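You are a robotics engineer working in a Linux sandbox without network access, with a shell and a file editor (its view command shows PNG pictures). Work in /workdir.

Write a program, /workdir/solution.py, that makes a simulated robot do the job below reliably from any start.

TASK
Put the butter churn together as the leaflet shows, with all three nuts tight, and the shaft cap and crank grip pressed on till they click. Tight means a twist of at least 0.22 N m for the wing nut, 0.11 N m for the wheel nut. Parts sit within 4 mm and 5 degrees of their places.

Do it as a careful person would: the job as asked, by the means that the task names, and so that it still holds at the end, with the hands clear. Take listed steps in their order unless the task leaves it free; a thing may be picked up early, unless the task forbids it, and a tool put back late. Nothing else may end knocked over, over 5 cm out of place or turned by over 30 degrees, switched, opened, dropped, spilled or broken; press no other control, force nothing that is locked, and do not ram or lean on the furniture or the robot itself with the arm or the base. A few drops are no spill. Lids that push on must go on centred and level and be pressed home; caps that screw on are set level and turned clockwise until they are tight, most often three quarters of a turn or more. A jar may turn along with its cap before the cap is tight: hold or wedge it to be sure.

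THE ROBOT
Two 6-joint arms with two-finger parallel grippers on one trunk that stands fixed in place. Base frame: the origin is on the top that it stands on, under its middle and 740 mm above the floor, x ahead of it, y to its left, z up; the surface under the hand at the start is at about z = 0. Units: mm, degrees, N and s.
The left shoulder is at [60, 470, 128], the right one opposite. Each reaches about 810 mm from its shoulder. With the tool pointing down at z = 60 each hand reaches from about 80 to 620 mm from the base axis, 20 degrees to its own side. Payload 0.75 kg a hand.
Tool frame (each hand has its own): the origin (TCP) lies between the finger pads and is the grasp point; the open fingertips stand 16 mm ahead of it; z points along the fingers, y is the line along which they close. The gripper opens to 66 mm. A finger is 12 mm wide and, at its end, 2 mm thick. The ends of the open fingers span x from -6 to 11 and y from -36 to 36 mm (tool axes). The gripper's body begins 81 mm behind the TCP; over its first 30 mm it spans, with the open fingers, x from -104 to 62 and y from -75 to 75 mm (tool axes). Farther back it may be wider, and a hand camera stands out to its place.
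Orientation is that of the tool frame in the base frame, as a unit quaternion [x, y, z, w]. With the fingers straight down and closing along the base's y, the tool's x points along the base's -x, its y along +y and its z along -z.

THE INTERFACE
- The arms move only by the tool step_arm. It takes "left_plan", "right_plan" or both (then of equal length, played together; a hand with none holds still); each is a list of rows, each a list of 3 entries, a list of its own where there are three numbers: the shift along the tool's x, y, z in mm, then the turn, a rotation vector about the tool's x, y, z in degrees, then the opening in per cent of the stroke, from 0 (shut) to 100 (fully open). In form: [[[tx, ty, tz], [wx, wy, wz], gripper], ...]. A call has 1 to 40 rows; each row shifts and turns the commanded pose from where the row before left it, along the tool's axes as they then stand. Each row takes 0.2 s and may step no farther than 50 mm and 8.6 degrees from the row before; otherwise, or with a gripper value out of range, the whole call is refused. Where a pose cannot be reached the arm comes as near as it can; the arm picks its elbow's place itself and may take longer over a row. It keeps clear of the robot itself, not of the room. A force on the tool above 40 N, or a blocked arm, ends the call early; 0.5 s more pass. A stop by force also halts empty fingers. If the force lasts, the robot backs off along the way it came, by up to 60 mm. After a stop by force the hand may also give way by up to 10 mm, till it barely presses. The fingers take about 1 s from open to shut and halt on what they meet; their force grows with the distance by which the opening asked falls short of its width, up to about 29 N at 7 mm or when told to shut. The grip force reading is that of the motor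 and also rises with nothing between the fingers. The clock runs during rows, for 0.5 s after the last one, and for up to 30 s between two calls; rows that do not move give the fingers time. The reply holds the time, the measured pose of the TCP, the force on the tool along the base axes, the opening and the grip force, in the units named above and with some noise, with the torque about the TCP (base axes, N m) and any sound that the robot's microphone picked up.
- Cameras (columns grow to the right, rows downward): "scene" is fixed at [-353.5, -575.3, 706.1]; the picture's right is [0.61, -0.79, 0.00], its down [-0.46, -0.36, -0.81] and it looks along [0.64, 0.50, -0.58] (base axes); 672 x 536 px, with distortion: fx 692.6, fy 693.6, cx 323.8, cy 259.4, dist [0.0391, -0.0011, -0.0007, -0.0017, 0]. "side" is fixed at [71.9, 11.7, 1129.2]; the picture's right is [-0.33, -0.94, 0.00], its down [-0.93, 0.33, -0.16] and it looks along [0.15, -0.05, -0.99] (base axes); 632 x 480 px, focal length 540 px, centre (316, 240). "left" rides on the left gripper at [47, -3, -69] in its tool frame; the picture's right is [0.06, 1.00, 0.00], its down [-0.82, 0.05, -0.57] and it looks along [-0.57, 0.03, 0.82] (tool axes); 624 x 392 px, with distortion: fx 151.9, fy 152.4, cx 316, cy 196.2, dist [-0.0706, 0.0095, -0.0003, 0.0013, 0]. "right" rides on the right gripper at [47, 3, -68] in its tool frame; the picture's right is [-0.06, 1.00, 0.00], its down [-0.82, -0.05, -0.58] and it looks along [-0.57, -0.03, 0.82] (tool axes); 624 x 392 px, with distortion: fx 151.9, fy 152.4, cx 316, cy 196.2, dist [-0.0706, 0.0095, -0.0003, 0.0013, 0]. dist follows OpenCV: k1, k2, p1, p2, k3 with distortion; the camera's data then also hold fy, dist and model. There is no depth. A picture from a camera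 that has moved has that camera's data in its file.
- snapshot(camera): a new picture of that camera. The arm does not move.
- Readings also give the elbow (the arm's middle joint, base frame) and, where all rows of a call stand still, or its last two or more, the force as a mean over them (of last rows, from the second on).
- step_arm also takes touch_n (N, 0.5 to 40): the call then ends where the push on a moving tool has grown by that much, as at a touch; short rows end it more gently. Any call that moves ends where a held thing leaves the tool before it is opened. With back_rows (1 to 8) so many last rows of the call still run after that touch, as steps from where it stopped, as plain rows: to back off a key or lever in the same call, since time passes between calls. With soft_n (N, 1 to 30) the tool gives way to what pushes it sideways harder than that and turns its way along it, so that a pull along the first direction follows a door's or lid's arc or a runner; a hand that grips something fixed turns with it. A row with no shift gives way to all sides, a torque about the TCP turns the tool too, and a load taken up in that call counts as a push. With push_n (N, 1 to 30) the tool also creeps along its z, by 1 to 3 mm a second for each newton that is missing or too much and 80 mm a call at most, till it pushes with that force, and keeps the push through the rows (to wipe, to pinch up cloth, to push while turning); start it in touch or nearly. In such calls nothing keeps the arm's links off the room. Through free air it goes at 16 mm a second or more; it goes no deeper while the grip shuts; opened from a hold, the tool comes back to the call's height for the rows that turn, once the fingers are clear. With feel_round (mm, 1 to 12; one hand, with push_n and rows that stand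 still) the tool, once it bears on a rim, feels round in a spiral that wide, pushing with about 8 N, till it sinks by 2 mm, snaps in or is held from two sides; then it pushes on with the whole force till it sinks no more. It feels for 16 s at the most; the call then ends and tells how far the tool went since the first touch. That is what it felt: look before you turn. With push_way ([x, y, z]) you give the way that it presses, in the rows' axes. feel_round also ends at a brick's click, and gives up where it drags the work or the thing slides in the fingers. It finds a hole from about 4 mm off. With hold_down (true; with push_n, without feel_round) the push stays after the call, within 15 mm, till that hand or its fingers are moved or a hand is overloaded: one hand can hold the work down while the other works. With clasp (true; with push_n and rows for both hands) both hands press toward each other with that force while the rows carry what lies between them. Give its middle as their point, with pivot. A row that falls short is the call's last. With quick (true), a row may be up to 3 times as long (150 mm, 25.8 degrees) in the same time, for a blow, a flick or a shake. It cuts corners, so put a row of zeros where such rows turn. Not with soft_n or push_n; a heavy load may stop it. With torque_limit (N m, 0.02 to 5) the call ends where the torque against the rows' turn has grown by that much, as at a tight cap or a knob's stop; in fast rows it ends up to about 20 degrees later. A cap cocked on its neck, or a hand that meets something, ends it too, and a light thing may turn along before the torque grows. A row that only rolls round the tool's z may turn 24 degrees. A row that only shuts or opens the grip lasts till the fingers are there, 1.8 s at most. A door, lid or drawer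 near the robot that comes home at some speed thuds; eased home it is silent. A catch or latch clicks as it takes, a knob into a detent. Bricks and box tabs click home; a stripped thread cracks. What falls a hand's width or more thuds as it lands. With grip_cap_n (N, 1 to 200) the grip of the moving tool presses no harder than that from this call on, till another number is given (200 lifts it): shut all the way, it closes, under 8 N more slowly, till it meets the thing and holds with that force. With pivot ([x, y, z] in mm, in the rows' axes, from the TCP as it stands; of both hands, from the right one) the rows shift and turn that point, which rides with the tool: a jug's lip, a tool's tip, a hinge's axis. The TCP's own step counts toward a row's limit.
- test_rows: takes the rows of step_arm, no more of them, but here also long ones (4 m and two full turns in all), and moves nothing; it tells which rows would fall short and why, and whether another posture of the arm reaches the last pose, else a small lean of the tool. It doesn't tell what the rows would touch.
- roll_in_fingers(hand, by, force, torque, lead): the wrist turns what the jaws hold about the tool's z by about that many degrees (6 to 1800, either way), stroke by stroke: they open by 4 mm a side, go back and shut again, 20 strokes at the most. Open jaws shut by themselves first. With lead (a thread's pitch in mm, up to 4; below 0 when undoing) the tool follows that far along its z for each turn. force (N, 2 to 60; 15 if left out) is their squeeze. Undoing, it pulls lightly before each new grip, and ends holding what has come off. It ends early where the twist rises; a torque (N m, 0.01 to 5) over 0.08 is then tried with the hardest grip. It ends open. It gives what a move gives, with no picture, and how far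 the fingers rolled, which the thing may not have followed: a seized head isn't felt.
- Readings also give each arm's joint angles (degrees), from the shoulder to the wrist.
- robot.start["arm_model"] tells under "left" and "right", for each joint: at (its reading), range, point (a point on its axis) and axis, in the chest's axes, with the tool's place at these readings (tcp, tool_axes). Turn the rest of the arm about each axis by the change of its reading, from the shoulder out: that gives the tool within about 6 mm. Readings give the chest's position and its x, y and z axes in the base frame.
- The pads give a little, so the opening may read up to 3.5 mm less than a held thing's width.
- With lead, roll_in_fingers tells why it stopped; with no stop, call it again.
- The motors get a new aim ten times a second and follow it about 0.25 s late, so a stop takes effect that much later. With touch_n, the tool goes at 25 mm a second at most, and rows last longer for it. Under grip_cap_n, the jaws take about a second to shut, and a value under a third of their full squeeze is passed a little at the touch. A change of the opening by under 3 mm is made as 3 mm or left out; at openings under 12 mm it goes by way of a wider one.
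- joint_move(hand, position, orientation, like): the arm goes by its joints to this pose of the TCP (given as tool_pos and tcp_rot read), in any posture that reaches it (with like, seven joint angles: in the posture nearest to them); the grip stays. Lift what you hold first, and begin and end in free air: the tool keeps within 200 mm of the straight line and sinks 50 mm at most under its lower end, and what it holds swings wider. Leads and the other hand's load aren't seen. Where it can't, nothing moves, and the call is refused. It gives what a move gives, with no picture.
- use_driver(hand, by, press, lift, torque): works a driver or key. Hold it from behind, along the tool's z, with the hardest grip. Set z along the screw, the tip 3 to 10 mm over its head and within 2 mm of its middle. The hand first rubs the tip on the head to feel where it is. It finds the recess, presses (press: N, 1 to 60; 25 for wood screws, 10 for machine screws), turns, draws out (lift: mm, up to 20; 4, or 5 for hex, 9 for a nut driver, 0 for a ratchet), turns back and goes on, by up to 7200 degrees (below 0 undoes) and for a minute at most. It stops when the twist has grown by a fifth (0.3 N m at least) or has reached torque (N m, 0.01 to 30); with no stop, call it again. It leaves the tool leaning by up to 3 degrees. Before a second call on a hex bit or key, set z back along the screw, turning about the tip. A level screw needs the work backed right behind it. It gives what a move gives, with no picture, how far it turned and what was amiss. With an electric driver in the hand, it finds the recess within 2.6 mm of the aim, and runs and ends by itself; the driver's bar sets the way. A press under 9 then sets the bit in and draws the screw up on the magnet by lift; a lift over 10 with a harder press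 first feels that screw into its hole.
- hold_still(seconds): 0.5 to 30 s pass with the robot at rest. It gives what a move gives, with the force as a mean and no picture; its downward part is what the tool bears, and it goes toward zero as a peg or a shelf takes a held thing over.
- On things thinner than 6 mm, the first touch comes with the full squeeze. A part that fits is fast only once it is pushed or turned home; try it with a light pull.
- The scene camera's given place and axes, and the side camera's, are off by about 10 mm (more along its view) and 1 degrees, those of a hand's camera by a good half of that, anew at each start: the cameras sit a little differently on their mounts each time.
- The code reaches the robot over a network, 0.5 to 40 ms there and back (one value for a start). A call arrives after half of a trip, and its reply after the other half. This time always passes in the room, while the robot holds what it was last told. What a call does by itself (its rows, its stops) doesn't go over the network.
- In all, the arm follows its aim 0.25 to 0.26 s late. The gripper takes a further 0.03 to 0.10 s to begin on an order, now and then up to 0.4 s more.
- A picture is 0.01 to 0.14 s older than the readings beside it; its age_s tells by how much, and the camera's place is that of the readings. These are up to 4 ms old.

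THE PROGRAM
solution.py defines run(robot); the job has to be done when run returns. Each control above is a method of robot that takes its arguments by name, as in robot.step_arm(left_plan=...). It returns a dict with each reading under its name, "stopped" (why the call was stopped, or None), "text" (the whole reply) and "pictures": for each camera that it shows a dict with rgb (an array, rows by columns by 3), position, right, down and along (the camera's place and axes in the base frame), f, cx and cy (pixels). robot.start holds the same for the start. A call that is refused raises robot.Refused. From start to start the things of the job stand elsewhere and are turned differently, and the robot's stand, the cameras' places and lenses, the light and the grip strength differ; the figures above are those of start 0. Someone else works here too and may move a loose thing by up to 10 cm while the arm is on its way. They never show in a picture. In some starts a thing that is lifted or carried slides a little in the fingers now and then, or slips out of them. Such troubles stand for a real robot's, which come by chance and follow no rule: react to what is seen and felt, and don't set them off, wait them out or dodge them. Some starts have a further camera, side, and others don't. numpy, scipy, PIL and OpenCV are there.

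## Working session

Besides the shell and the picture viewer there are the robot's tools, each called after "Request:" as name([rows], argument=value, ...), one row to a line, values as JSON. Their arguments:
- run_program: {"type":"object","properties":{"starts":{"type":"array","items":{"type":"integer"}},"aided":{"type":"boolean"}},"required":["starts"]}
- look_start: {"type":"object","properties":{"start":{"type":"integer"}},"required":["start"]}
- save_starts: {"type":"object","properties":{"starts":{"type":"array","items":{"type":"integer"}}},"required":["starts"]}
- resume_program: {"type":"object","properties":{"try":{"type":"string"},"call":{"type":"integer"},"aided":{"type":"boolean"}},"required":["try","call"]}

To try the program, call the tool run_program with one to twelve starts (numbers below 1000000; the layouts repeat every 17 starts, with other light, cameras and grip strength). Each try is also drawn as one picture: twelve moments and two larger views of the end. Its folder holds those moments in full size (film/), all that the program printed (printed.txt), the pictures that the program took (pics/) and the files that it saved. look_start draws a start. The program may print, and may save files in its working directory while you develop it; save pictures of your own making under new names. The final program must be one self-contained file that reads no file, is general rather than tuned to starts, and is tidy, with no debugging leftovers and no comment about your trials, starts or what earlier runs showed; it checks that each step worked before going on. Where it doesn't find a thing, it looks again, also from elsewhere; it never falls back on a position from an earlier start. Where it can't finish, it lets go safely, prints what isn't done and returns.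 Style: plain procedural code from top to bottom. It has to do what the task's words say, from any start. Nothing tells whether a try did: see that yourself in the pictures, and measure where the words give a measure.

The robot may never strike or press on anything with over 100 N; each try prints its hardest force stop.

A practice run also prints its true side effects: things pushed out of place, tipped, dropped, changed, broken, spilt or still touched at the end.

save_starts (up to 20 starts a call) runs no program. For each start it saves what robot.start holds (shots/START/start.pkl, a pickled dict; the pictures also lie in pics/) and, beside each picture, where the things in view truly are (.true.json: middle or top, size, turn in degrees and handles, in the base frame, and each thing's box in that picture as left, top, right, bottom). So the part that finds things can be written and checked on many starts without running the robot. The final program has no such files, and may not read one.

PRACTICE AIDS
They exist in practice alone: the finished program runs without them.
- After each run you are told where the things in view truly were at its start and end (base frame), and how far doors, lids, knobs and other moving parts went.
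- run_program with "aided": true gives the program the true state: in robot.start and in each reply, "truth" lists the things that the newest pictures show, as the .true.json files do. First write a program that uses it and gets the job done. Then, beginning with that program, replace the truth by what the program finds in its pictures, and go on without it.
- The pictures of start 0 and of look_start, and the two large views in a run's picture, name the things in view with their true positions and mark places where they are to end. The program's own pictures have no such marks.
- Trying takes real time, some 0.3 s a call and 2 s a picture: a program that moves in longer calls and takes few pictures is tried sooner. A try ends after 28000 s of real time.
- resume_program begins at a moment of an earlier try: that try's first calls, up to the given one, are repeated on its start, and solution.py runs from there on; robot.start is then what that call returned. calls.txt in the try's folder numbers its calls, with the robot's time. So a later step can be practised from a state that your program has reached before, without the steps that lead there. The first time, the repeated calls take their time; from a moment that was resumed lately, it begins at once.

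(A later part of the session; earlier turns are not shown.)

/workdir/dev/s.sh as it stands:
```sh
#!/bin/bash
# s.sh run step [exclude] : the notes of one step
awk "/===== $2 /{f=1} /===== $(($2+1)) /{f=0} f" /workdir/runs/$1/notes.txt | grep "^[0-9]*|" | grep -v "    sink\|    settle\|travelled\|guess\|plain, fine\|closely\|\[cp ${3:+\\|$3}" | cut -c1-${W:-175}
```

```bash
cd /workdir; W=170 dev/s.sh 047_start65 9 "near, far\|in place\|stroke\|afresh\|  off" | head -16; echo; W=170 dev/s.sh 047_start67 8 "near, far\|in place\|stroke\|afresh\|  off" | head -14;  W=170 dev/s.sh 047_start67 9 "near, far\|in place\|stroke\|afresh\|  off" | head -14; echo; grep -B14 -A4 "TROUBLE the wing nut is not on its" runs/047_start64/notes.txt | cut -c1-190
```

```text
794|182 ===== 9 the wing nut clock 1426 cpu 70
800|184 examine wing nut 2 [ 598.96 -306.48    7.79] [0.31 0.95 0.  ] 162.15 0.59 <at(604,-293) z0.0 y164.0 t90; rel(-72,-0) z141.0 y-163.0 t0>
800|184 shift wing nut right 0 0 [ 598.96 -306.48    7.79] -> [ 80.   100.     7.79] [ 0.04 -1.    0.  ]
804|185 hover wing nut right 0 0.61
814|186 at grasp [0.73 1.95 1.5 ] 0.45
815|186 shut 1.6 36
817|186 TROUBLE the fingers have not got hold of the wing nut
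827|189 churn lid 3 [-0.57 -0.89  0.  ] -0.31 0.71
827|189 shaft [-0.97  0.51 17.  ] [0. 0. 1.] -31.02 0.61 <rel(1,-0) z17.0 y-120.0 t1>
832|191 examine wing nut 2 [ 598.37 -301.11    7.91] [ 0.76 -0.65 -0.02] 49.66 0.23 <at(603,-315) z0.0 y-103.0 t0; rel(-72,-0) z141.0 y-163.0 t0>
849|199 examine wing nut 2 [ 601.46 -317.43    0.  ] [0. 0. 1.] 76.6 0.57 <at(603,-315) z0.0 y-103.0 t0; rel(-72,-0) z141.0 y-163.0 t0>
849|199 shift wing nut right 0 0 [ 601.46 -317.43    0.  ] -> [180. -60.   0.] [0. 0. 1.]
852|200 hover wing nut right 0 0.65
861|201 at grasp [-1.03  0.78  2.46] 0.62
862|201 shut 14.8 15.6
863|202 hold wing nut [ 1.03 -0.17  0.14] [ 0.18 -0.03  0.48] 0.53

491|114 ===== 8 the wing nut clock 909 cpu 54
495|116 examine wing nut 2 [ 542.   -377.53    7.82] [ 0.76  0.64 -0.  ] 130.12 0.64 <at(554,-368) z0.0 y130.0 t90; at(403,-563) z0.0 y107.0 t90>
495|116 shift wing nut right 0 0 [ 542.   -377.53    7.82] -> [ 180.   -260.      7.82] [ 0.94 -0.34 -0.  ]
498|117 hover wing nut right 0 0.58
511|118 at grasp [0.09 0.79 0.  ] 0.60
512|118 shut 35.0 36
513|119 hold wing nut [-0.09 -0.86  0.  ] [ 0.08  0.02 -0.52] 0.56
524|121 set down [ 0.91 -0.68 -0.38] [ 0.3 -1.1 17.1]
528|122 rests [ 180.61 -265.22    7.8 ] 0.63 <at(195,-266) z-6.0 y70.0 t90; at(403,-563) z0.0 y107.0 t90>
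532|124 examine wing nut 2 [ 180.07 -264.67    7.98] [ 0.94 -0.35 -0.03] 69.4 0.64 <at(195,-266) z-6.0 y70.0 t90; at(403,-563) z0.0 y107.0 t90>
532|124 shift wing nut right -39 0 [ 180.07 -264.67    7.98] -> [ 220.  -260.     0.9] [-0.12  0.03  0.99]
536|125 hover wing nut right -39 0.69
543|126 at grasp [ 2.04 -0.17 -3.96] 0.69
545|126 TROUBLE the fingers do not get round the wing nut
702|156 ===== 9 the wing nut clock 1371 cpu 97
706|158 examine wing nut 2 [ 387.79 -568.78    7.8 ] [0.96 0.29 0.  ] 106.71 0.60 <rel(72,-0) z140.0 y98.0 t0; at(403,-563) z0.0 y107.0 t90>
706|158 shift wing nut right -39 0 [ 387.79 -568.78    7.8 ] -> [ 380.   -560.      0.66] [-0.05  0.07  1.  ]
709|159 hover wing nut right -39 0.67
720|160 at grasp [-0.07 -0.05 -0.84] 0.69
721|160 shut 34.5 36
722|161 hold wing nut [0.98 0.65 0.14] [-0.17 -0.01  5.5 ] 0.65
733|163 set down [-1.07 -2.05  0.38] [-1.6 -1.  14.4]
737|164 rests [ 376.85 -562.89    0.  ] 0.66 <rel(72,-0) z140.0 y98.0 t0; at(384,-560) z0.0 y-138.0 t0>
741|166 examine wing nut 2 [ 378.36 -563.23    0.  ] [0. 0. 1.] -138.24 0.63 <rel(72,-0) z140.0 y98.0 t0; at(384,-560) z0.0 y-138.0 t0>
744|167 hover wing nut right 0 0.66
752|168 at grasp [ 0.04 -0.86  0.81] 0.65
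753|168 shut 15.0 15.6
754|169 hold wing nut [-0.67 -0.74 -0.05] [ 0.04  0.   -0.25] 0.48

565|132     sink 1.22 6.63 [241.74  23.43 165.72] [ 3.5 -8.1  5.3]
566|132     sink 1.24 7.85 [241.74  23.43 165.71] [ 3.2 -9.2  5.7]
566|132 entered [-1.23  0.05 -4.71] [ 3.2 -9.2  5.7]
567|132 down [-1.23  0.05  7.29] [ 1.4 -1.7 -4. ]
571|132 pull test 0.92 [ -3.7   7.8 -13.6]
577|133   off [-11.31   5.87  -0.01] [-3.27 -0.41 -0.02] -8.47
579|133 afresh 12.3 -30.7 [ 4.62  3.88 21.32] 0.17 [240.8   18.47 144.96] <rel(72,0) z145.0 y142.0 t0; at(455,-319) z0.0 y-13.0 t90>
580|133 stroke 180 False 0.16
585|134   off [-10.58   8.06   1.75] [3.82 3.24 0.01] 64.53
587|134 afresh 33.9 -30.9 [ 1.81  5.46 21.34] 0.17 [240.8   18.47 144.34] <rel(73,-1) z145.0 y66.0 t0; at(455,-319) z0.0 y-13.0 t90>
589|135   off [1.53 0.14 0.22] [-0.58 -4.35  0.02] -71.81
590|135 afresh 34.6 -31.0 [ 2.83  5.69 21.09] 0.22 [240.8   18.47 144.34] <rel(73,-1) z145.0 y61.0 t0; at(455,-319) z0.0 y-13.0 t90>
592|136   off [2.07 0.93 0.07] [-1.56 -4.1   0.01] 66.82
594|136 afresh 33.8 -31.1 [ 1.48  5.83 20.83] 0.22 [240.8   18.47 144.34] <rel(73,-1) z145.0 y53.0 t0; at(455,-319) z0.0 y-13.0 t90>
598|136 TROUBLE the wing nut is not on its thread
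604|139 churn lid 3 [-2.17 -6.17  0.  ] 2.2 0.61
604|139 shaft [ 0.71  0.35 17.  ] [0. 0. 1.] -10.89 0.55 <rel(1,0) z17.0 y-100.0 t1>
604|139 seated? wing nut home [-1.12 -1.05  0.56] 0.14 high [-0.94 -0.19  5.51] 0.30 tilt 2.8 <rel(73,-1) z145.0 y46.0 t0; at(455,-319) z0.0 y-13.0 t90>
608|140   off [-0.87  1.05 -4.37] [ 0.32 -0.02 -0.02] 51.91
```

```bash
cd /workdir; ls; wc -l src/*.py; cat build.sh; cat src/a_core.py src/b_calib.py src/c_motion.py
```

```text
build.sh
dev
old
pics
runs
shots
solution.py
src
start0
tab.py
   220 src/a_core.py
   107 src/b_calib.py
   281 src/c_motion.py
   169 src/d_shapes.py
   179 src/e_fit.py
   168 src/f_hands.py
   410 src/g_handle.py
   227 src/h_seat.py
   167 src/i_screw.py
   110 src/j_survey.py
   301 src/k_find.py
   138 src/l_base.py
   226 src/m_steps.py
    27 src/z_main.py
  2730 total
#!/bin/bash
# ./build.sh            -> final;  ./build.sh dev/main.py [run tag] -> dev build (optionally with an embedded checkpoint)
cd /workdir
if [ -z "$1" ]; then python3 dev/final.py; else
cat src/[a-y]_*.py dev/log.py $1 > solution.py
if [ -n "$2" ]; then python3 - "$2" "$3" >> solution.py <<'P'
import sys,zlib,base64,pickle,glob
f=glob.glob('/workdir/runs/%s*/cp_%s.pkl'%(sys.argv[1],sys.argv[2]))[0]; b=open(f,'rb').read()
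print('\nSTATE=%r'%base64.b64encode(zlib.compress(b)))
print('resume',f.split('/')[-2],'call',pickle.loads(b)[0],file=sys.stderr)
P
else echo "STATE=None" >> solution.py; fi; fi
python3 -c "import ast;ast.parse(open('/workdir/solution.py').read())"
"""Assembles the butter churn in the order of its leaflet, with the two hand cameras as the only eyes."""
import re
from types import SimpleNamespace as Record

import cv2
import numpy as np
from scipy import ndimage
from scipy.optimize import least_squares, linear_sum_assignment
from scipy.spatial.transform import Rotation

HANDS = ("left", "right")
UP = np.array([0.0, 0.0, 1.0])
DEG = np.pi / 180
world = Record()


class Trouble(Exception):
    """A step did not go as it should."""


class Missing(Trouble):
    """A part was looked for all over the table, in vain."""


# ---------------------------------------------------------------- geometry

def rot(vector):
    """Rotation matrix of a rotation vector in degrees."""
    return cv2.Rodrigues(np.array(vector, float) * DEG)[0]


def rot_x(a):
    c, s = np.cos(a * DEG), np.sin(a * DEG)
    return np.array([[1, 0, 0], [0, c, -s], [0, s, c]])


def rot_y(a):
    c, s = np.cos(a * DEG), np.sin(a * DEG)
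    return np.array([[c, 0, s], [0, 1, 0], [-s, 0, c]])


def rot_z(a):
    c, s = np.cos(a * DEG), np.sin(a * DEG)
    return np.array([[c, -s, 0], [s, c, 0], [0, 0, 1]])


def rot_vector(matrix):
    return Rotation.from_matrix(matrix).as_rotvec() / DEG


def norm(v):
    return np.linalg.norm(v, axis=-1)


def bearing(v):
    return np.arctan2(v[1], v[0]) / DEG


def wrap(angle, period=360):
    return (angle + period / 2) % period - period / 2


def polar(radius, angle, z=0.0):
    return np.array([radius * np.cos(angle * DEG), radius * np.sin(angle * DEG), z])


def at_height(p, z):
    return np.array([p[0], p[1], z], float)


def facing(yaw, pitch=0.0):
    """Tool axes with the fingers down, the camera looking toward yaw, and the fingers swung that way by pitch."""
    return rot_z(yaw) @ rot_y(180 - pitch)


# ---------------------------------------------------------------- the arms

UPPER_ARM = np.array([59.55, 0.0, 300.0])
FOREARM, WRIST = 300.0, 199.8
PAD = 3.5  # the middle of the finger pads lies this far along the tool's x
FLANGE = rot_y(90)
JOINT_LOW = np.array([-168, -70, -74, -120, 14, -165])
JOINT_HIGH = np.array([168, 66, 80, 120, 121, 165])


def forward(q):
    """TCP, tool axes and elbow, from the shoulder, at six joint angles."""
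    upper = rot_z(q[0]) @ rot_y(q[1])
    fore = upper @ rot_y(q[2])
    tool = fore @ rot_x(q[3]) @ rot_y(q[4]) @ rot_x(q[5]) @ FLANGE
    elbow = upper @ UPPER_ARM
    return elbow + FOREARM * fore[:, 0] + WRIST * tool[:, 2], tool, elbow


def inverse(p, axes):
    """Joint angles for a TCP given from the shoulder; the elbow is straight where it is out of reach."""
    w = p - WRIST * axes[:, 2]
    d, a, bend = norm(w), norm(UPPER_ARM), np.arctan2(UPPER_ARM[0], UPPER_ARM[2]) / DEG
    at_shoulder = np.arccos(np.clip((a * a + d * d - FOREARM ** 2) / (2 * a * d), -1, 1)) / DEG
    at_elbow = np.arccos(np.clip((a * a + FOREARM ** 2 - d * d) / (2 * a * FOREARM), -1, 1)) / DEG
    q = [bearing(w), np.arctan2(norm(w[:2]), w[2]) / DEG - at_shoulder - bend, 90 - at_elbow + bend]
    m = (rot_z(q[0]) @ rot_y(q[1] + q[2])).T @ axes @ FLANGE.T
    wrist = [np.arctan2(m[1, 0], -m[2, 0]), np.arccos(np.clip(m[0, 0], -1, 1)), np.arctan2(m[0, 1], m[0, 2])]
    return np.r_[q, np.array(wrist) / DEG]


def true_pose(arm, q, errors=None):
    """Where the tool really is. errors: joint zeros, shift and tilt of the shoulder, turn and shift of the camera."""
    e = arm.errors if errors is None else errors
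    p, axes, _ = forward(q + e[:6])
    tilt = rot([e[9], e[10], 0])
    return arm.shoulder + e[6:9] + tilt @ p, tilt @ axes


def joints_for(arm, p, axes):
    """The joint readings at which the tool really has this pose."""
    e = arm.errors
    tilt = rot([e[9], e[10], 0])
    return inverse(tilt.T @ (p - arm.shoulder - e[6:9]), tilt.T @ axes) - e[:6]


def take_readings(reply):
    world.reply = reply
    world.clicks += bool(re.search(r"heard:.*(snap|click)", reply["text"]))
    for arm in world.arms:
        arm.read = np.array(reply[arm.name + "_tool_pos"]) - arm.shoulder
        arm.q = inverse(arm.read, Rotation.from_quat(reply[arm.name + "_tcp_rot"]).as_matrix())
        arm.p, arm.axes = true_pose(arm, arm.q)
        arm.opening = reply[arm.name + "_opening"]
        arm.force = np.array(reply[arm.name + "_contact_force"])


def set_up(robot):
    world.robot, world.arms, world.clicks = robot, [], 0
    world.dice, world.setbacks = np.random.default_rng(0), 0
    start = robot.start
    for name in HANDS:
        shoulder = np.array(start["chest position"]) + start["arm_model"][name]["point"][1]
        world.arms.append(Record(name=name, shoulder=shoulder, errors=np.zeros(17), grip=66.0, held=None,
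                                 rows=np.inf, settled=(np.zeros(6), np.zeros(6))))
    take_readings(start)
    for arm in world.arms:
        arm.aim = arm.q.copy()
        camera, axes = start["pictures"][arm.name], forward(arm.q)[1]
        arm.mount_axes = axes.T @ picture_axes(camera)
        arm.mount = axes.T @ (np.array(camera["position"]) - arm.shoulder - arm.read)


# ---------------------------------------------------------------- cameras

def picture_axes(camera):
    u, _, v = np.linalg.svd(np.array([camera["right"], camera["down"], camera["along"]], float).T)
    return u @ v


def place_camera(view, errors=None):
    """Camera position and axes of a view under its arm's calibration."""
    arm = view.arm
    e = arm.errors if errors is None else errors
    view.p, view.axes = true_pose(arm, view.q, e)
    view.eye = view.p + view.axes @ (arm.mount + e[14:17])
    view.frame = view.axes @ rot(e[11:14]) @ arm.mount_axes


def make_view(arm, camera):
    axes = picture_axes(camera) @ arm.mount_axes.T
    q = inverse(np.array(camera["position"]) - axes @ arm.mount - arm.shoulder, axes)
    matrix = np.array([[camera["f"], 0, camera["cx"]], [0, camera.get("fy", camera["f"]), camera["cy"]], [0, 0, 1]])
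    view = Record(arm=arm, q=q, rgb=camera["rgb"], matrix=matrix, dist=np.array(camera.get("dist", [0] * 5), float),
                  opening=arm.opening)
    place_camera(view)
    return view


def look(arm):
    return make_view(arm, world.robot.snapshot(camera=arm.name)["pictures"][arm.name])


def project(view, points):
    """Pixels of points; those beside or behind the camera come out far off the picture."""
    c = (points - view.eye) @ view.frame
    depth = np.maximum(c[..., 2], 0.28 * norm(c[..., :2]) + 1e-6)
    x, y = c[..., 0] / depth, c[..., 1] / depth
    k1, k2, p1, p2, k3 = view.dist
    r = x * x + y * y
    u = view.matrix[0, 0] * (x * k + 2 * p1 * x * y + p2 * (r + 2 * x * x)) + view.matrix[0, 2]
    v = view.matrix[1, 1] * (y * k + p1 * (r + 2 * y * y) + 2 * p2 * x * y) + view.matrix[1, 2]
    return np.stack([u, v], -1)


def camera_rays(view, pixels):
    flat = cv2.undistortPointsIter(np.array(pixels, float).reshape(-1, 1, 2), view.matrix, view.dist, None, None,
                                   (cv2.TERM_CRITERIA_COUNT, 40, 0)).reshape(-1, 2)
    return np.c_[flat, np.ones(len(flat))]


def on_level(view, rays, z=0.0):
    """Where rays of the camera meet the level z."""
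    d = rays @ view.frame.T
    return view.eye + d * ((z - view.eye[2]) / d[:, 2:])


def sample(image, pixels, outside=0):
    """An image's values at an array of pixels."""
    flat = pixels.reshape(-1, 2).astype(np.float32)
    grid = np.zeros((-(-len(flat) // 512) * 512, 2), np.float32)
    grid[:len(flat)] = flat
    values = cv2.remap(image, grid.reshape(-1, 512, 2), None, cv2.INTER_LINEAR, borderValue=(outside,) * 4)
    return values.reshape(len(grid), -1)[:len(flat)].reshape(pixels.shape[:-1] + image.shape[2:])


def blur(image, sigma):
    return cv2.GaussianBlur(image, (0, 0), sigma)


def masked_blur(image, mask, sigma):
    return blur(image * mask, sigma) / (blur(mask, sigma) + 1e-4)


# ---------------------------------------------------------------- calibration on the grain of the table

CELL = 2.5
MAP_CORNER = np.array([-420.0, -760.0])
MAP = np.dstack(np.meshgrid(np.arange(MAP_CORNER[0], 800, CELL), np.arange(MAP_CORNER[1], 760, CELL), [0.0],
                            indexing="ij")).astype(np.float32)
ERROR_SPREAD = np.r_[3, 1, 2, 3, 3, 3, 2, 2, 2, 0.3, 0.3, 0.35, 0.35, 0.35, 6, 6, 6]


def map_pixels(points):
    return (points[..., 1::-1] - MAP_CORNER[::-1]) / CELL


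def find_table(view):
    """Marks the pixels that show bare table, and measures the table's colour."""
    logs = np.log(blur(view.rgb.astype(np.float32), 1.0) + 4)
    light = logs.mean(2)
    hue = logs - light[..., None]
    slope = np.hypot(cv2.Sobel(light, cv2.CV_32F, 1, 0), cv2.Sobel(light, cv2.CV_32F, 0, 1)) / 8
    spots = MAP[::4, ::4].reshape(-1, 3)
    spots = spots[(norm(spots - view.eye) < 1.5 * view.eye[2] + 60) & (norm(spots - [300, 0, 0]) < 560)]
    pixels = project(view, spots)
    pixels = pixels[sample(slope, pixels, 1) < 0.02]
    if len(pixels) < 20:
        pixels = np.argwhere(slope < 0.02)[::7, ::-1]
    lights, hues = sample(light, pixels), sample(hue, pixels)
    plain = (lights > np.percentile(lights, 85) - 0.7) & (norm(hues) < np.percentile(norm(hues), 25) + 0.15)
    if not plain.any():
        plain[:] = True
    view.table_light, view.table_hue = np.median(lights[plain]), np.median(hues[plain], 0)
    bare = (abs(light - view.table_light) < 0.6) & (norm(hue - view.table_hue) < 0.06) & (slope < 0.024)
    view.bare = cv2.morphologyEx(bare.astype(np.uint8), cv2.MORPH_OPEN, np.ones((5, 5), np.uint8))


def table_grain(view):
    """The fine pattern of the table as the view shows it, laid out on the map, and where it is known."""
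    pixels = project(view, MAP)
    pixels[norm(MAP - view.eye) > 2.2 * view.eye[2]] = -9
    known = cv2.erode(view.bare, np.ones((5, 5), np.uint8)).astype(np.float32)
    known = (sample(known, pixels) > 0.99).astype(np.float32)
    light = sample(np.log(view.rgb.astype(np.float32).mean(2) + 4), pixels)
    grain = masked_blur(light, known, 0.9) - masked_blur(light, known, 4.5)
    return np.clip(grain, -0.04, 0.04) * known, known


def match_grain(first, second, reach, half=12):
    """Pairs of table points, as two views place them, that show the same patch of grain."""
    (a, a_known), (b, b_known) = first, second
    size, edge = 2 * half + 1, half + reach
    shared = cv2.blur(a_known * b_known, (size, size))[edge:-edge:half + 4, edge:-edge:half + 4]
    pairs = []
    for i, j in np.argwhere(shared > 0.7) * (half + 4) + edge:
        inner, outer = np.s_[i - half:i + half + 1, j - half:j + half + 1], np.s_[i - edge:i + edge + 1, j - edge:j + edge + 1]
        sums = [cv2.matchTemplate(u, v, cv2.TM_CCORR) for u, v in (
            (b[outer], a[inner]), (b[outer] ** 2, a_known[inner]), (b_known[outer], a[inner] ** 2))]
        score = sums[0] / np.sqrt(np.maximum(sums[1], 2e-3) * np.maximum(sums[2], 2e-3))
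        u, v = np.unravel_index(score.argmax(), score.shape)
        if score[u, v] > 0.55 and 0 < u < 2 * reach and 0 < v < 2 * reach:
            pairs.append([[i, j], [i + u - reach + peak_offset(score[u - 1:u + 2, v]),
                                   j + v - reach + peak_offset(score[u, v - 1:v + 2])]])
    pairs = np.array(pairs, float).reshape(-1, 2, 2) * CELL + MAP_CORNER
    return np.concatenate([pairs, np.zeros((len(pairs), 2, 1))], 2)


def peak_offset(three):
    return 0.5 * (three[0] - three[2]) / np.minimum(three[0] + three[2] - 2 * three[1], -1e-9)


def calibrate(views, rounds):
    """Finds both arms' errors from the table patches that several views share; gives the median misfit in mm."""
    for reach, partners in rounds:
        grains = [table_grain(view) for view in views]
        coarse = np.array([known[::6, ::6].ravel() for _, known in grains])
        overlap = coarse @ coarse.T
        couples = set()
        for i, view in enumerate(views):
            own = [j for j in np.argsort(-overlap[i]) if j != i and views[j].arm is view.arm]
            other = [j for j in np.argsort(-overlap[i]) if views[j].arm is not view.arm]
            couples |= {(min(i, j), max(i, j)) for j in own[:2 * partners:2] + other[:partners // 2]}
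        links = []
        for i, j in sorted(couples):
            pairs = match_grain(grains[i], grains[j], reach)
            if len(pairs) > 3:
                links.append([(views[k], camera_rays(views[k], project(views[k], pairs[:, n])))
                              for n, k in enumerate((i, j))])
        if len(links) < len(views) / 2:
            raise Trouble("the table shows too little grain to calibrate on")

        def misfit(x):
            for view in views:
                place_camera(view, x[:17] if view.arm is world.arms[0] else x[17:])
            gaps = [on_level(*one) - on_level(*two) for one, two in links]
            return np.concatenate(gaps)[:, :2]

        spread = np.tile(ERROR_SPREAD, 2)
        x = np.concatenate([arm.errors for arm in world.arms])
        for scale in (reach, reach / 2, reach / 4, reach / 4):
            weight = 1 / np.sqrt(1 + (norm(misfit(x))[:, None] / scale) ** 2) / 2
            x = least_squares(lambda y: np.r_[(weight * misfit(y)).ravel(), y / spread], x, max_nfev=3).x
        gap = np.median(norm(misfit(x)))
        for arm, errors in zip(world.arms, (x[:17], x[17:])):
            arm.errors = errors
    for arm in world.arms:
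        arm.p, arm.axes = true_pose(arm, arm.q)
    return gap


# ---------------------------------------------------------------- keeping clear

def rod(a, b, radius, spacing=None):
    """Balls (x, y, z, radius) along a line."""
    a, b = np.array(a, float), np.array(b, float)
    steps = int(norm(b - a) / (spacing or max(radius, 6))) + 2
    return np.c_[np.linspace(a, b, steps), np.full(steps, radius)]


def hoop(radius, z, thickness, centre=(0, 0)):
    """Balls round a level circle."""
    a = np.linspace(0, 2 * np.pi, int(2 * np.pi * radius / max(1.3 * thickness, 7)) + 3)[:-1]
    return np.c_[centre[0] + radius * np.cos(a), centre[1] + radius * np.sin(a), 0 * a + z, 0 * a + thickness]


def moved(balls, p, axes):
    return np.c_[balls[:, :3] @ axes.T + p, balls[:, 3]]


TRUNK = np.vstack([rod((-10, 0, 60), (-175, 0, 570), 34), hoop(30, 20, 28, (-10, 0)), hoop(20, 65, 28, (-10, 0))])


def arm_balls(arm):
    elbow = arm.shoulder + forward(arm.q)[2]
    wrist = arm.p - WRIST * arm.axes[:, 2]
    hand = np.vstack([rod((-70, 0, -115), (25, 0, -105), 50), rod((0, -45, -95), (0, 45, -95), 42),
                      rod((0, -30, 0), (0, 30, 0), 20), rod((0, -35, -45), (0, 35, -45), 32)])
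    return np.vstack([rod(arm.shoulder, elbow, 50), rod(elbow, wrist, 45), rod(wrist, wrist + 90 * arm.axes[:, 2], 45),
                      moved(hand, arm.p, arm.axes)])


def fixtures():
    balls = [TRUNK, world.leaflet_balls]
    for arm in world.arms:
        foot = arm.shoulder[:2]
        balls += [hoop(85, -5, 25, foot), hoop(40, 45, 40, foot), rod((*foot, 80), (*foot, 140), 60)]
    return np.vstack(balls)


def things(but=None):
    """The fixtures and all parts that lie about or are fitted, as balls."""
    skipped = [getattr(but, "stands_for", but)] + [arm.held for arm in world.arms]
    return np.vstack([fixtures()] + [moved(part.shape.balls, part.p, part.axes) for part in world.parts
                                     if part.found and not any(part is other for other in skipped)])


def obstacles(arm):
    """Everything that this arm must not touch, as balls."""
    return np.vstack([things()] + [arm_balls(other) for other in world.arms if other is not arm])


def box_gap(points, low, high):
    d = np.maximum(np.array(low) - points, points - np.array(high))
    return norm(np.maximum(d, 0)) + np.minimum(d.max(1), 0)


def line_gap(points, a, b):
    t = np.clip((points - a) @ (b - a) / ((b - a) @ (b - a)), 0, 1)
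    return norm(points - a - t[:, None] * (b - a))


def hand_gap(local, opening):
    """Distance of points, given in tool axes, from the hand."""
    x, y, z = local.T
    back = np.clip(16 - z, 0, 97)
    sides = np.c_[(abs(x - PAD) - 5 - 0.25 * back), np.maximum(opening / 2 - abs(y), 0.92 * (abs(y) - opening / 2 - 3 - 0.42 * back)),
                  np.maximum(z - 16, -81 - z)]
    fingers = norm(np.maximum(sides, 0)) + np.minimum(sides.max(1), 0)
    return np.minimum.reduce([fingers, box_gap(local, (-35, -75, -115), (35, 75, -81)),
                              box_gap(local, (-106, -40, -160), (35, 40, -81)),
                              box_gap(local, (30, -16, -110), (66, 16, -52)),
                              box_gap(local, (-45, -45, -235), (45, 45, -110))])


def clearance(arm, q, balls, opening=None, load=None):
    """The least distance of arm, hand and load (balls in tool axes) from the obstacles; of the hand's body from the table."""
    p, axes = true_pose(arm, q)
    elbow, wrist = arm.shoulder + forward(q)[2], p - WRIST * axes[:, 2]
    tall = balls[(balls[:, 2] > 150) & (norm(balls[:, :2] - arm.shoulder[:2]) > 100)]
    links = np.minimum(line_gap(tall[:, :3], arm.shoulder, elbow) - 50, line_gap(tall[:, :3], elbow, wrist) - 42) - tall[:, 3]
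    near = balls[norm(balls[:, :3] - (p + wrist) / 2) < 300]
    local = (near[:, :3] - p) @ axes
    corners = np.array([[35, 75, -81], [35, -75, -81], [-35, 75, -81], [-35, -75, -81], [-106, 40, -81], [-106, -40, -81],
                        [66, 16, -52], [66, -16, -52]])
    gaps = [links, hand_gap(local, opening or max(arm.grip, arm.opening)) - near[:, 3], corners @ axes[2] + p[2]]
    if load is not None:
        gaps.append((norm(local[:, None] - load[:, :3]) - near[:, 3:] - load[:, 3]).ravel())
    return np.concatenate(gaps).min()


def within_reach(arm, p, axes, stretch=596, spare=0):
    q = joints_for(arm, p, axes)
    return (230 - 10 * spare < norm(p - WRIST * axes[:, 2] - arm.shoulder) < stretch
            and (q > JOINT_LOW - spare).all() and (q < JOINT_HIGH + spare).all())


def load_balls(arm):
    return None if arm.held is None else moved(arm.held.shape.balls, arm.held.in_hand, arm.held.in_hand_axes)


# ---------------------------------------------------------------- moving

STIFFNESS = np.array([43, 265, 227, 10, 37, 10.4]) * DEG
SLACK = np.array([0.25, 0.45, 0.45, 0.25, 0.2, 0.3])
CRUISE = 45  # the least height of hand and load on their way


def sag(q):
    """How far the joints hang from their aims under the arm's weight."""
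    p, axes, elbow = forward(q)
    out = polar(1, q[0])
    return np.array([0, 0.0019 * (p - 100 * axes[:, 2]) @ out, 0.0016 * (p - 100 * axes[:, 2] - elbow) @ out, 0, 0, 0])


def percent(opening):
    return float(np.clip(opening / 0.66, 0, 100))


def rows_through(arm, aims, step=40.0):
    """Rows that take the arm's aim through these joint angles."""
    rows, last = [], arm.aim
    p0, axes0, _ = forward(last)
    for aim in aims:
        p1, axes1, _ = forward(aim)
        count = max(norm(p1 - p0) / step, norm(rot_vector(axes0.T @ axes1)) / 7.5, abs(aim - last).max() / 9)
        count = max(int(np.ceil(count * 1.1 - 0.1)), 1)
        for q in np.linspace(last, aim, count + 1)[1:]:
            p1, axes1, _ = forward(q)
            rows.append([(axes0.T @ (p1 - p0)).tolist(), rot_vector(axes0.T @ axes1).tolist(), percent(arm.grip)])
            p0, axes0 = p1, axes1
        last = aim
    return rows


def drive(arm, aims, step=40.0, still=0, **options):
    """Takes the arm's aim through these joint angles; gives the reason if it was stopped."""
    rows = rows_through(arm, aims, step) + [[[0, 0, 0], [0, 0, 0], percent(arm.grip)]] * still
    arm.rows += len(rows)
    for first in range(0, len(rows), 40):
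        take_readings(world.robot.step_arm(**{arm.name + "_plan": rows[first:first + 40]}, **options))
        if world.reply["stopped"]:
            arm.aim, arm.rows = arm.q.copy(), np.inf
            note('STOPPED', arm.name, world.reply["stopped"], arm.p, arm.force)
            check_hold(arm)
            return world.reply["stopped"]
    if len(aims):
        arm.aim = np.array(aims[-1])
    check_hold(arm)
    return None


def check_hold(arm):
    """Notices when the held part has left the fingers."""
    part = arm.held
    if part and arm.grip == 0 and (arm.opening < 0.5 * part.width - 2 or re.search("left the|leaves|slip", world.reply["stopped"] or "")):
        note('SLIP', part.name, arm.opening, arm.p, 'base', named("base").p, seen(part.name))
        carry_along(arm)
        arm.held, part.found, part.dropped = None, False, True
        raise Trouble("the %s has slipped out of the fingers" % part.name)


def reset_aim(arm):
    """Makes the aim of an arm in free air known again: a stop, a row that falls short, or a long run of rows puts it off."""
    if arm.rows < 200:
        return
    aim = arm.q - sag(arm.q)
    p, axes, _ = forward(aim)
    try:
        take_readings(world.robot.joint_move(hand=arm.name, position=(p + arm.shoulder).tolist(),
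                                             orientation=Rotation.from_matrix(axes).as_quat().tolist(),
                                             like=world.reply[arm.name + "_joint angles"]))
    except world.robot.Refused as refusal:
        note('REFUSED', refusal)
        return
    arm.aim, arm.rows, arm.settled = aim, np.inf if world.reply["stopped"] else 0, (arm.q, np.zeros(6))
    check_hold(arm)


def set_fingers(arm, opening, **options):
    arm.grip = opening
    return drive(arm, [], still=2, **options)


def line_of(arm, p0, axes0, p1, axes1, spacing=15.0):
    """Joint angles along a straight line of the tool."""
    turn = rot_vector(axes0.T @ axes1)
    count = int(max(norm(p1 - p0) / spacing, norm(turn) / 7)) + 1
    return [joints_for(arm, p0 + t * (p1 - p0), axes0 @ rot(t * turn)) for t in np.linspace(0, 1, count + 1)[1:]]


def follow(arm, path, step=40.0, still=1, **options):
    """Moves the arm through these joint angles, with its sag and its joints' friction allowed for."""
    aims, last = [], arm.q
    for q in path:
        aims.append(q - sag(q) + SLACK * np.clip((q - last) / 0.15, -1, 1))
        last = q
    return drive(arm, aims, step, still, **options)


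def raised(arm, q, z):
    """The way from a pose straight up to height z, drawn in toward the shoulder where the reach ends."""
    p, axes = true_pose(arm, q)
    path = []
    for level in np.linspace(p[2], z, int(max(z - p[2], 0) / 35) + 2)[1:] if z > p[2] + 1 else ():
        wrist = at_height(p, level) - WRIST * axes[:, 2] - arm.shoulder
        room = np.sqrt(max(592 ** 2 - wrist[2] ** 2, 1))
        path.append(joints_for(arm, at_height(p, level) - polar(max(norm(wrist[:2]) - room, 0), bearing(wrist)), axes))
    return path


def route(arm, start, goal, margin=14):
    """The lowest clear way between two sets of joint angles, or None."""
    balls, load = obstacles(arm), load_balls(arm)
    ends = [(true_pose(arm, q)[0], clearance(arm, q, balls, load=load)) for q in (start, goal)]
    lowest = min(p[2] for p, _ in ends)

    def clear(q):
        p, axes = true_pose(arm, q)
        need = min([margin] + [min(gap - 2.5 + 0.3 * norm(p - end), max(gap, 0) - 2.5 + 0.1 * norm(p - end))
                               for end, gap in ends])
        bottom = p[2] - 22 if load is None else min(p[2] - 22, (load[:, :3] @ axes[2] - load[:, 3]).min() + p[2])
        return (clearance(arm, q, balls, load=load) > need and (q > JOINT_LOW - 4).all() and (q < JOINT_HIGH + 4).all()
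                and (bottom > min(CRUISE, 18 + 0.3 * min(norm((p - end)[:2]) for end, _ in ends)) or min(norm((p - end)[:2]) for end, _ in ends) < 8))

    for drawn_in in (False, True):
        for z in (0, *np.arange(lowest + 30, 400, 35)):
            corners = [start] + raised(arm, start, z)
            down = raised(arm, goal, z)[::-1] + [goal]
            if drawn_in:
                tucked = inverse(polar(270, 0, max(z, 200) - arm.shoulder[2]), facing(0))
                corners += [np.r_[corners[-1][0], tucked[1:5], corners[-1][5]], np.r_[down[0][0], tucked[1:5], down[0][5]]]
            corners += down
            path = []
            for a, b in zip(corners, corners[1:]):
                count = int(max(norm(forward(a)[0] - forward(b)[0]) / 34, abs(a - b).max() / 6)) + 1
                path += list(np.linspace(a, b, 4 * count + 1)[1:])
                if count > 1 and load is not None:
                    path = path[:-4 * count] + [a] * 4 + path[-4 * count:] + [b] * 4
            if all(clear(q) for q in path[7::8] + path[3::8] + path[1::4] + path[::2] * (load is not None)):
                return path[3::4]
    return None


def detour(arm, goal):
    """A way to some joint angles by a station somewhere in the open, or None."""
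    balls, load = obstacles(arm), load_balls(arm)
    for _ in range(150):
        q = world.dice.uniform(np.minimum(arm.q, goal) - 25, np.maximum(arm.q, goal) + 25)
        p, axes = true_pose(arm, q)
        if p[2] > 150 and within_reach(arm, p, axes) and clearance(arm, q, balls, load=load) > 20:
            out = route(arm, arm.q, q, 10)
            onward = out and route(arm, q, goal, 10)
            if onward:
                note('detour', p)
                return out + onward
    return None


def go(arm, path):
    """Follows a way through free air; tells whether the arm got to its end."""
    stopped = follow(arm, path, 45)
    astray = abs(arm.q - path[-1]).max() > 4
    if astray:
        note('ASTRAY', arm.q - path[-1], path[-1], world.reply["text"][:300].replace("\n", " "))
        arm.rows = np.inf
    reset_aim(arm)
    return not (stopped or astray)


def travel(arm, p, axes):
    """Goes to a pose round the obstacles."""
    goal = joints_for(arm, p, axes)
    for _ in range(2):
        path = route(arm, arm.q, goal) or route(arm, arm.q, goal, margin=7) or detour(arm, goal)
        if path is None:
            break
        if go(arm, path):
            return
    raise Trouble("no clear way for the %s arm" % arm.name)
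```

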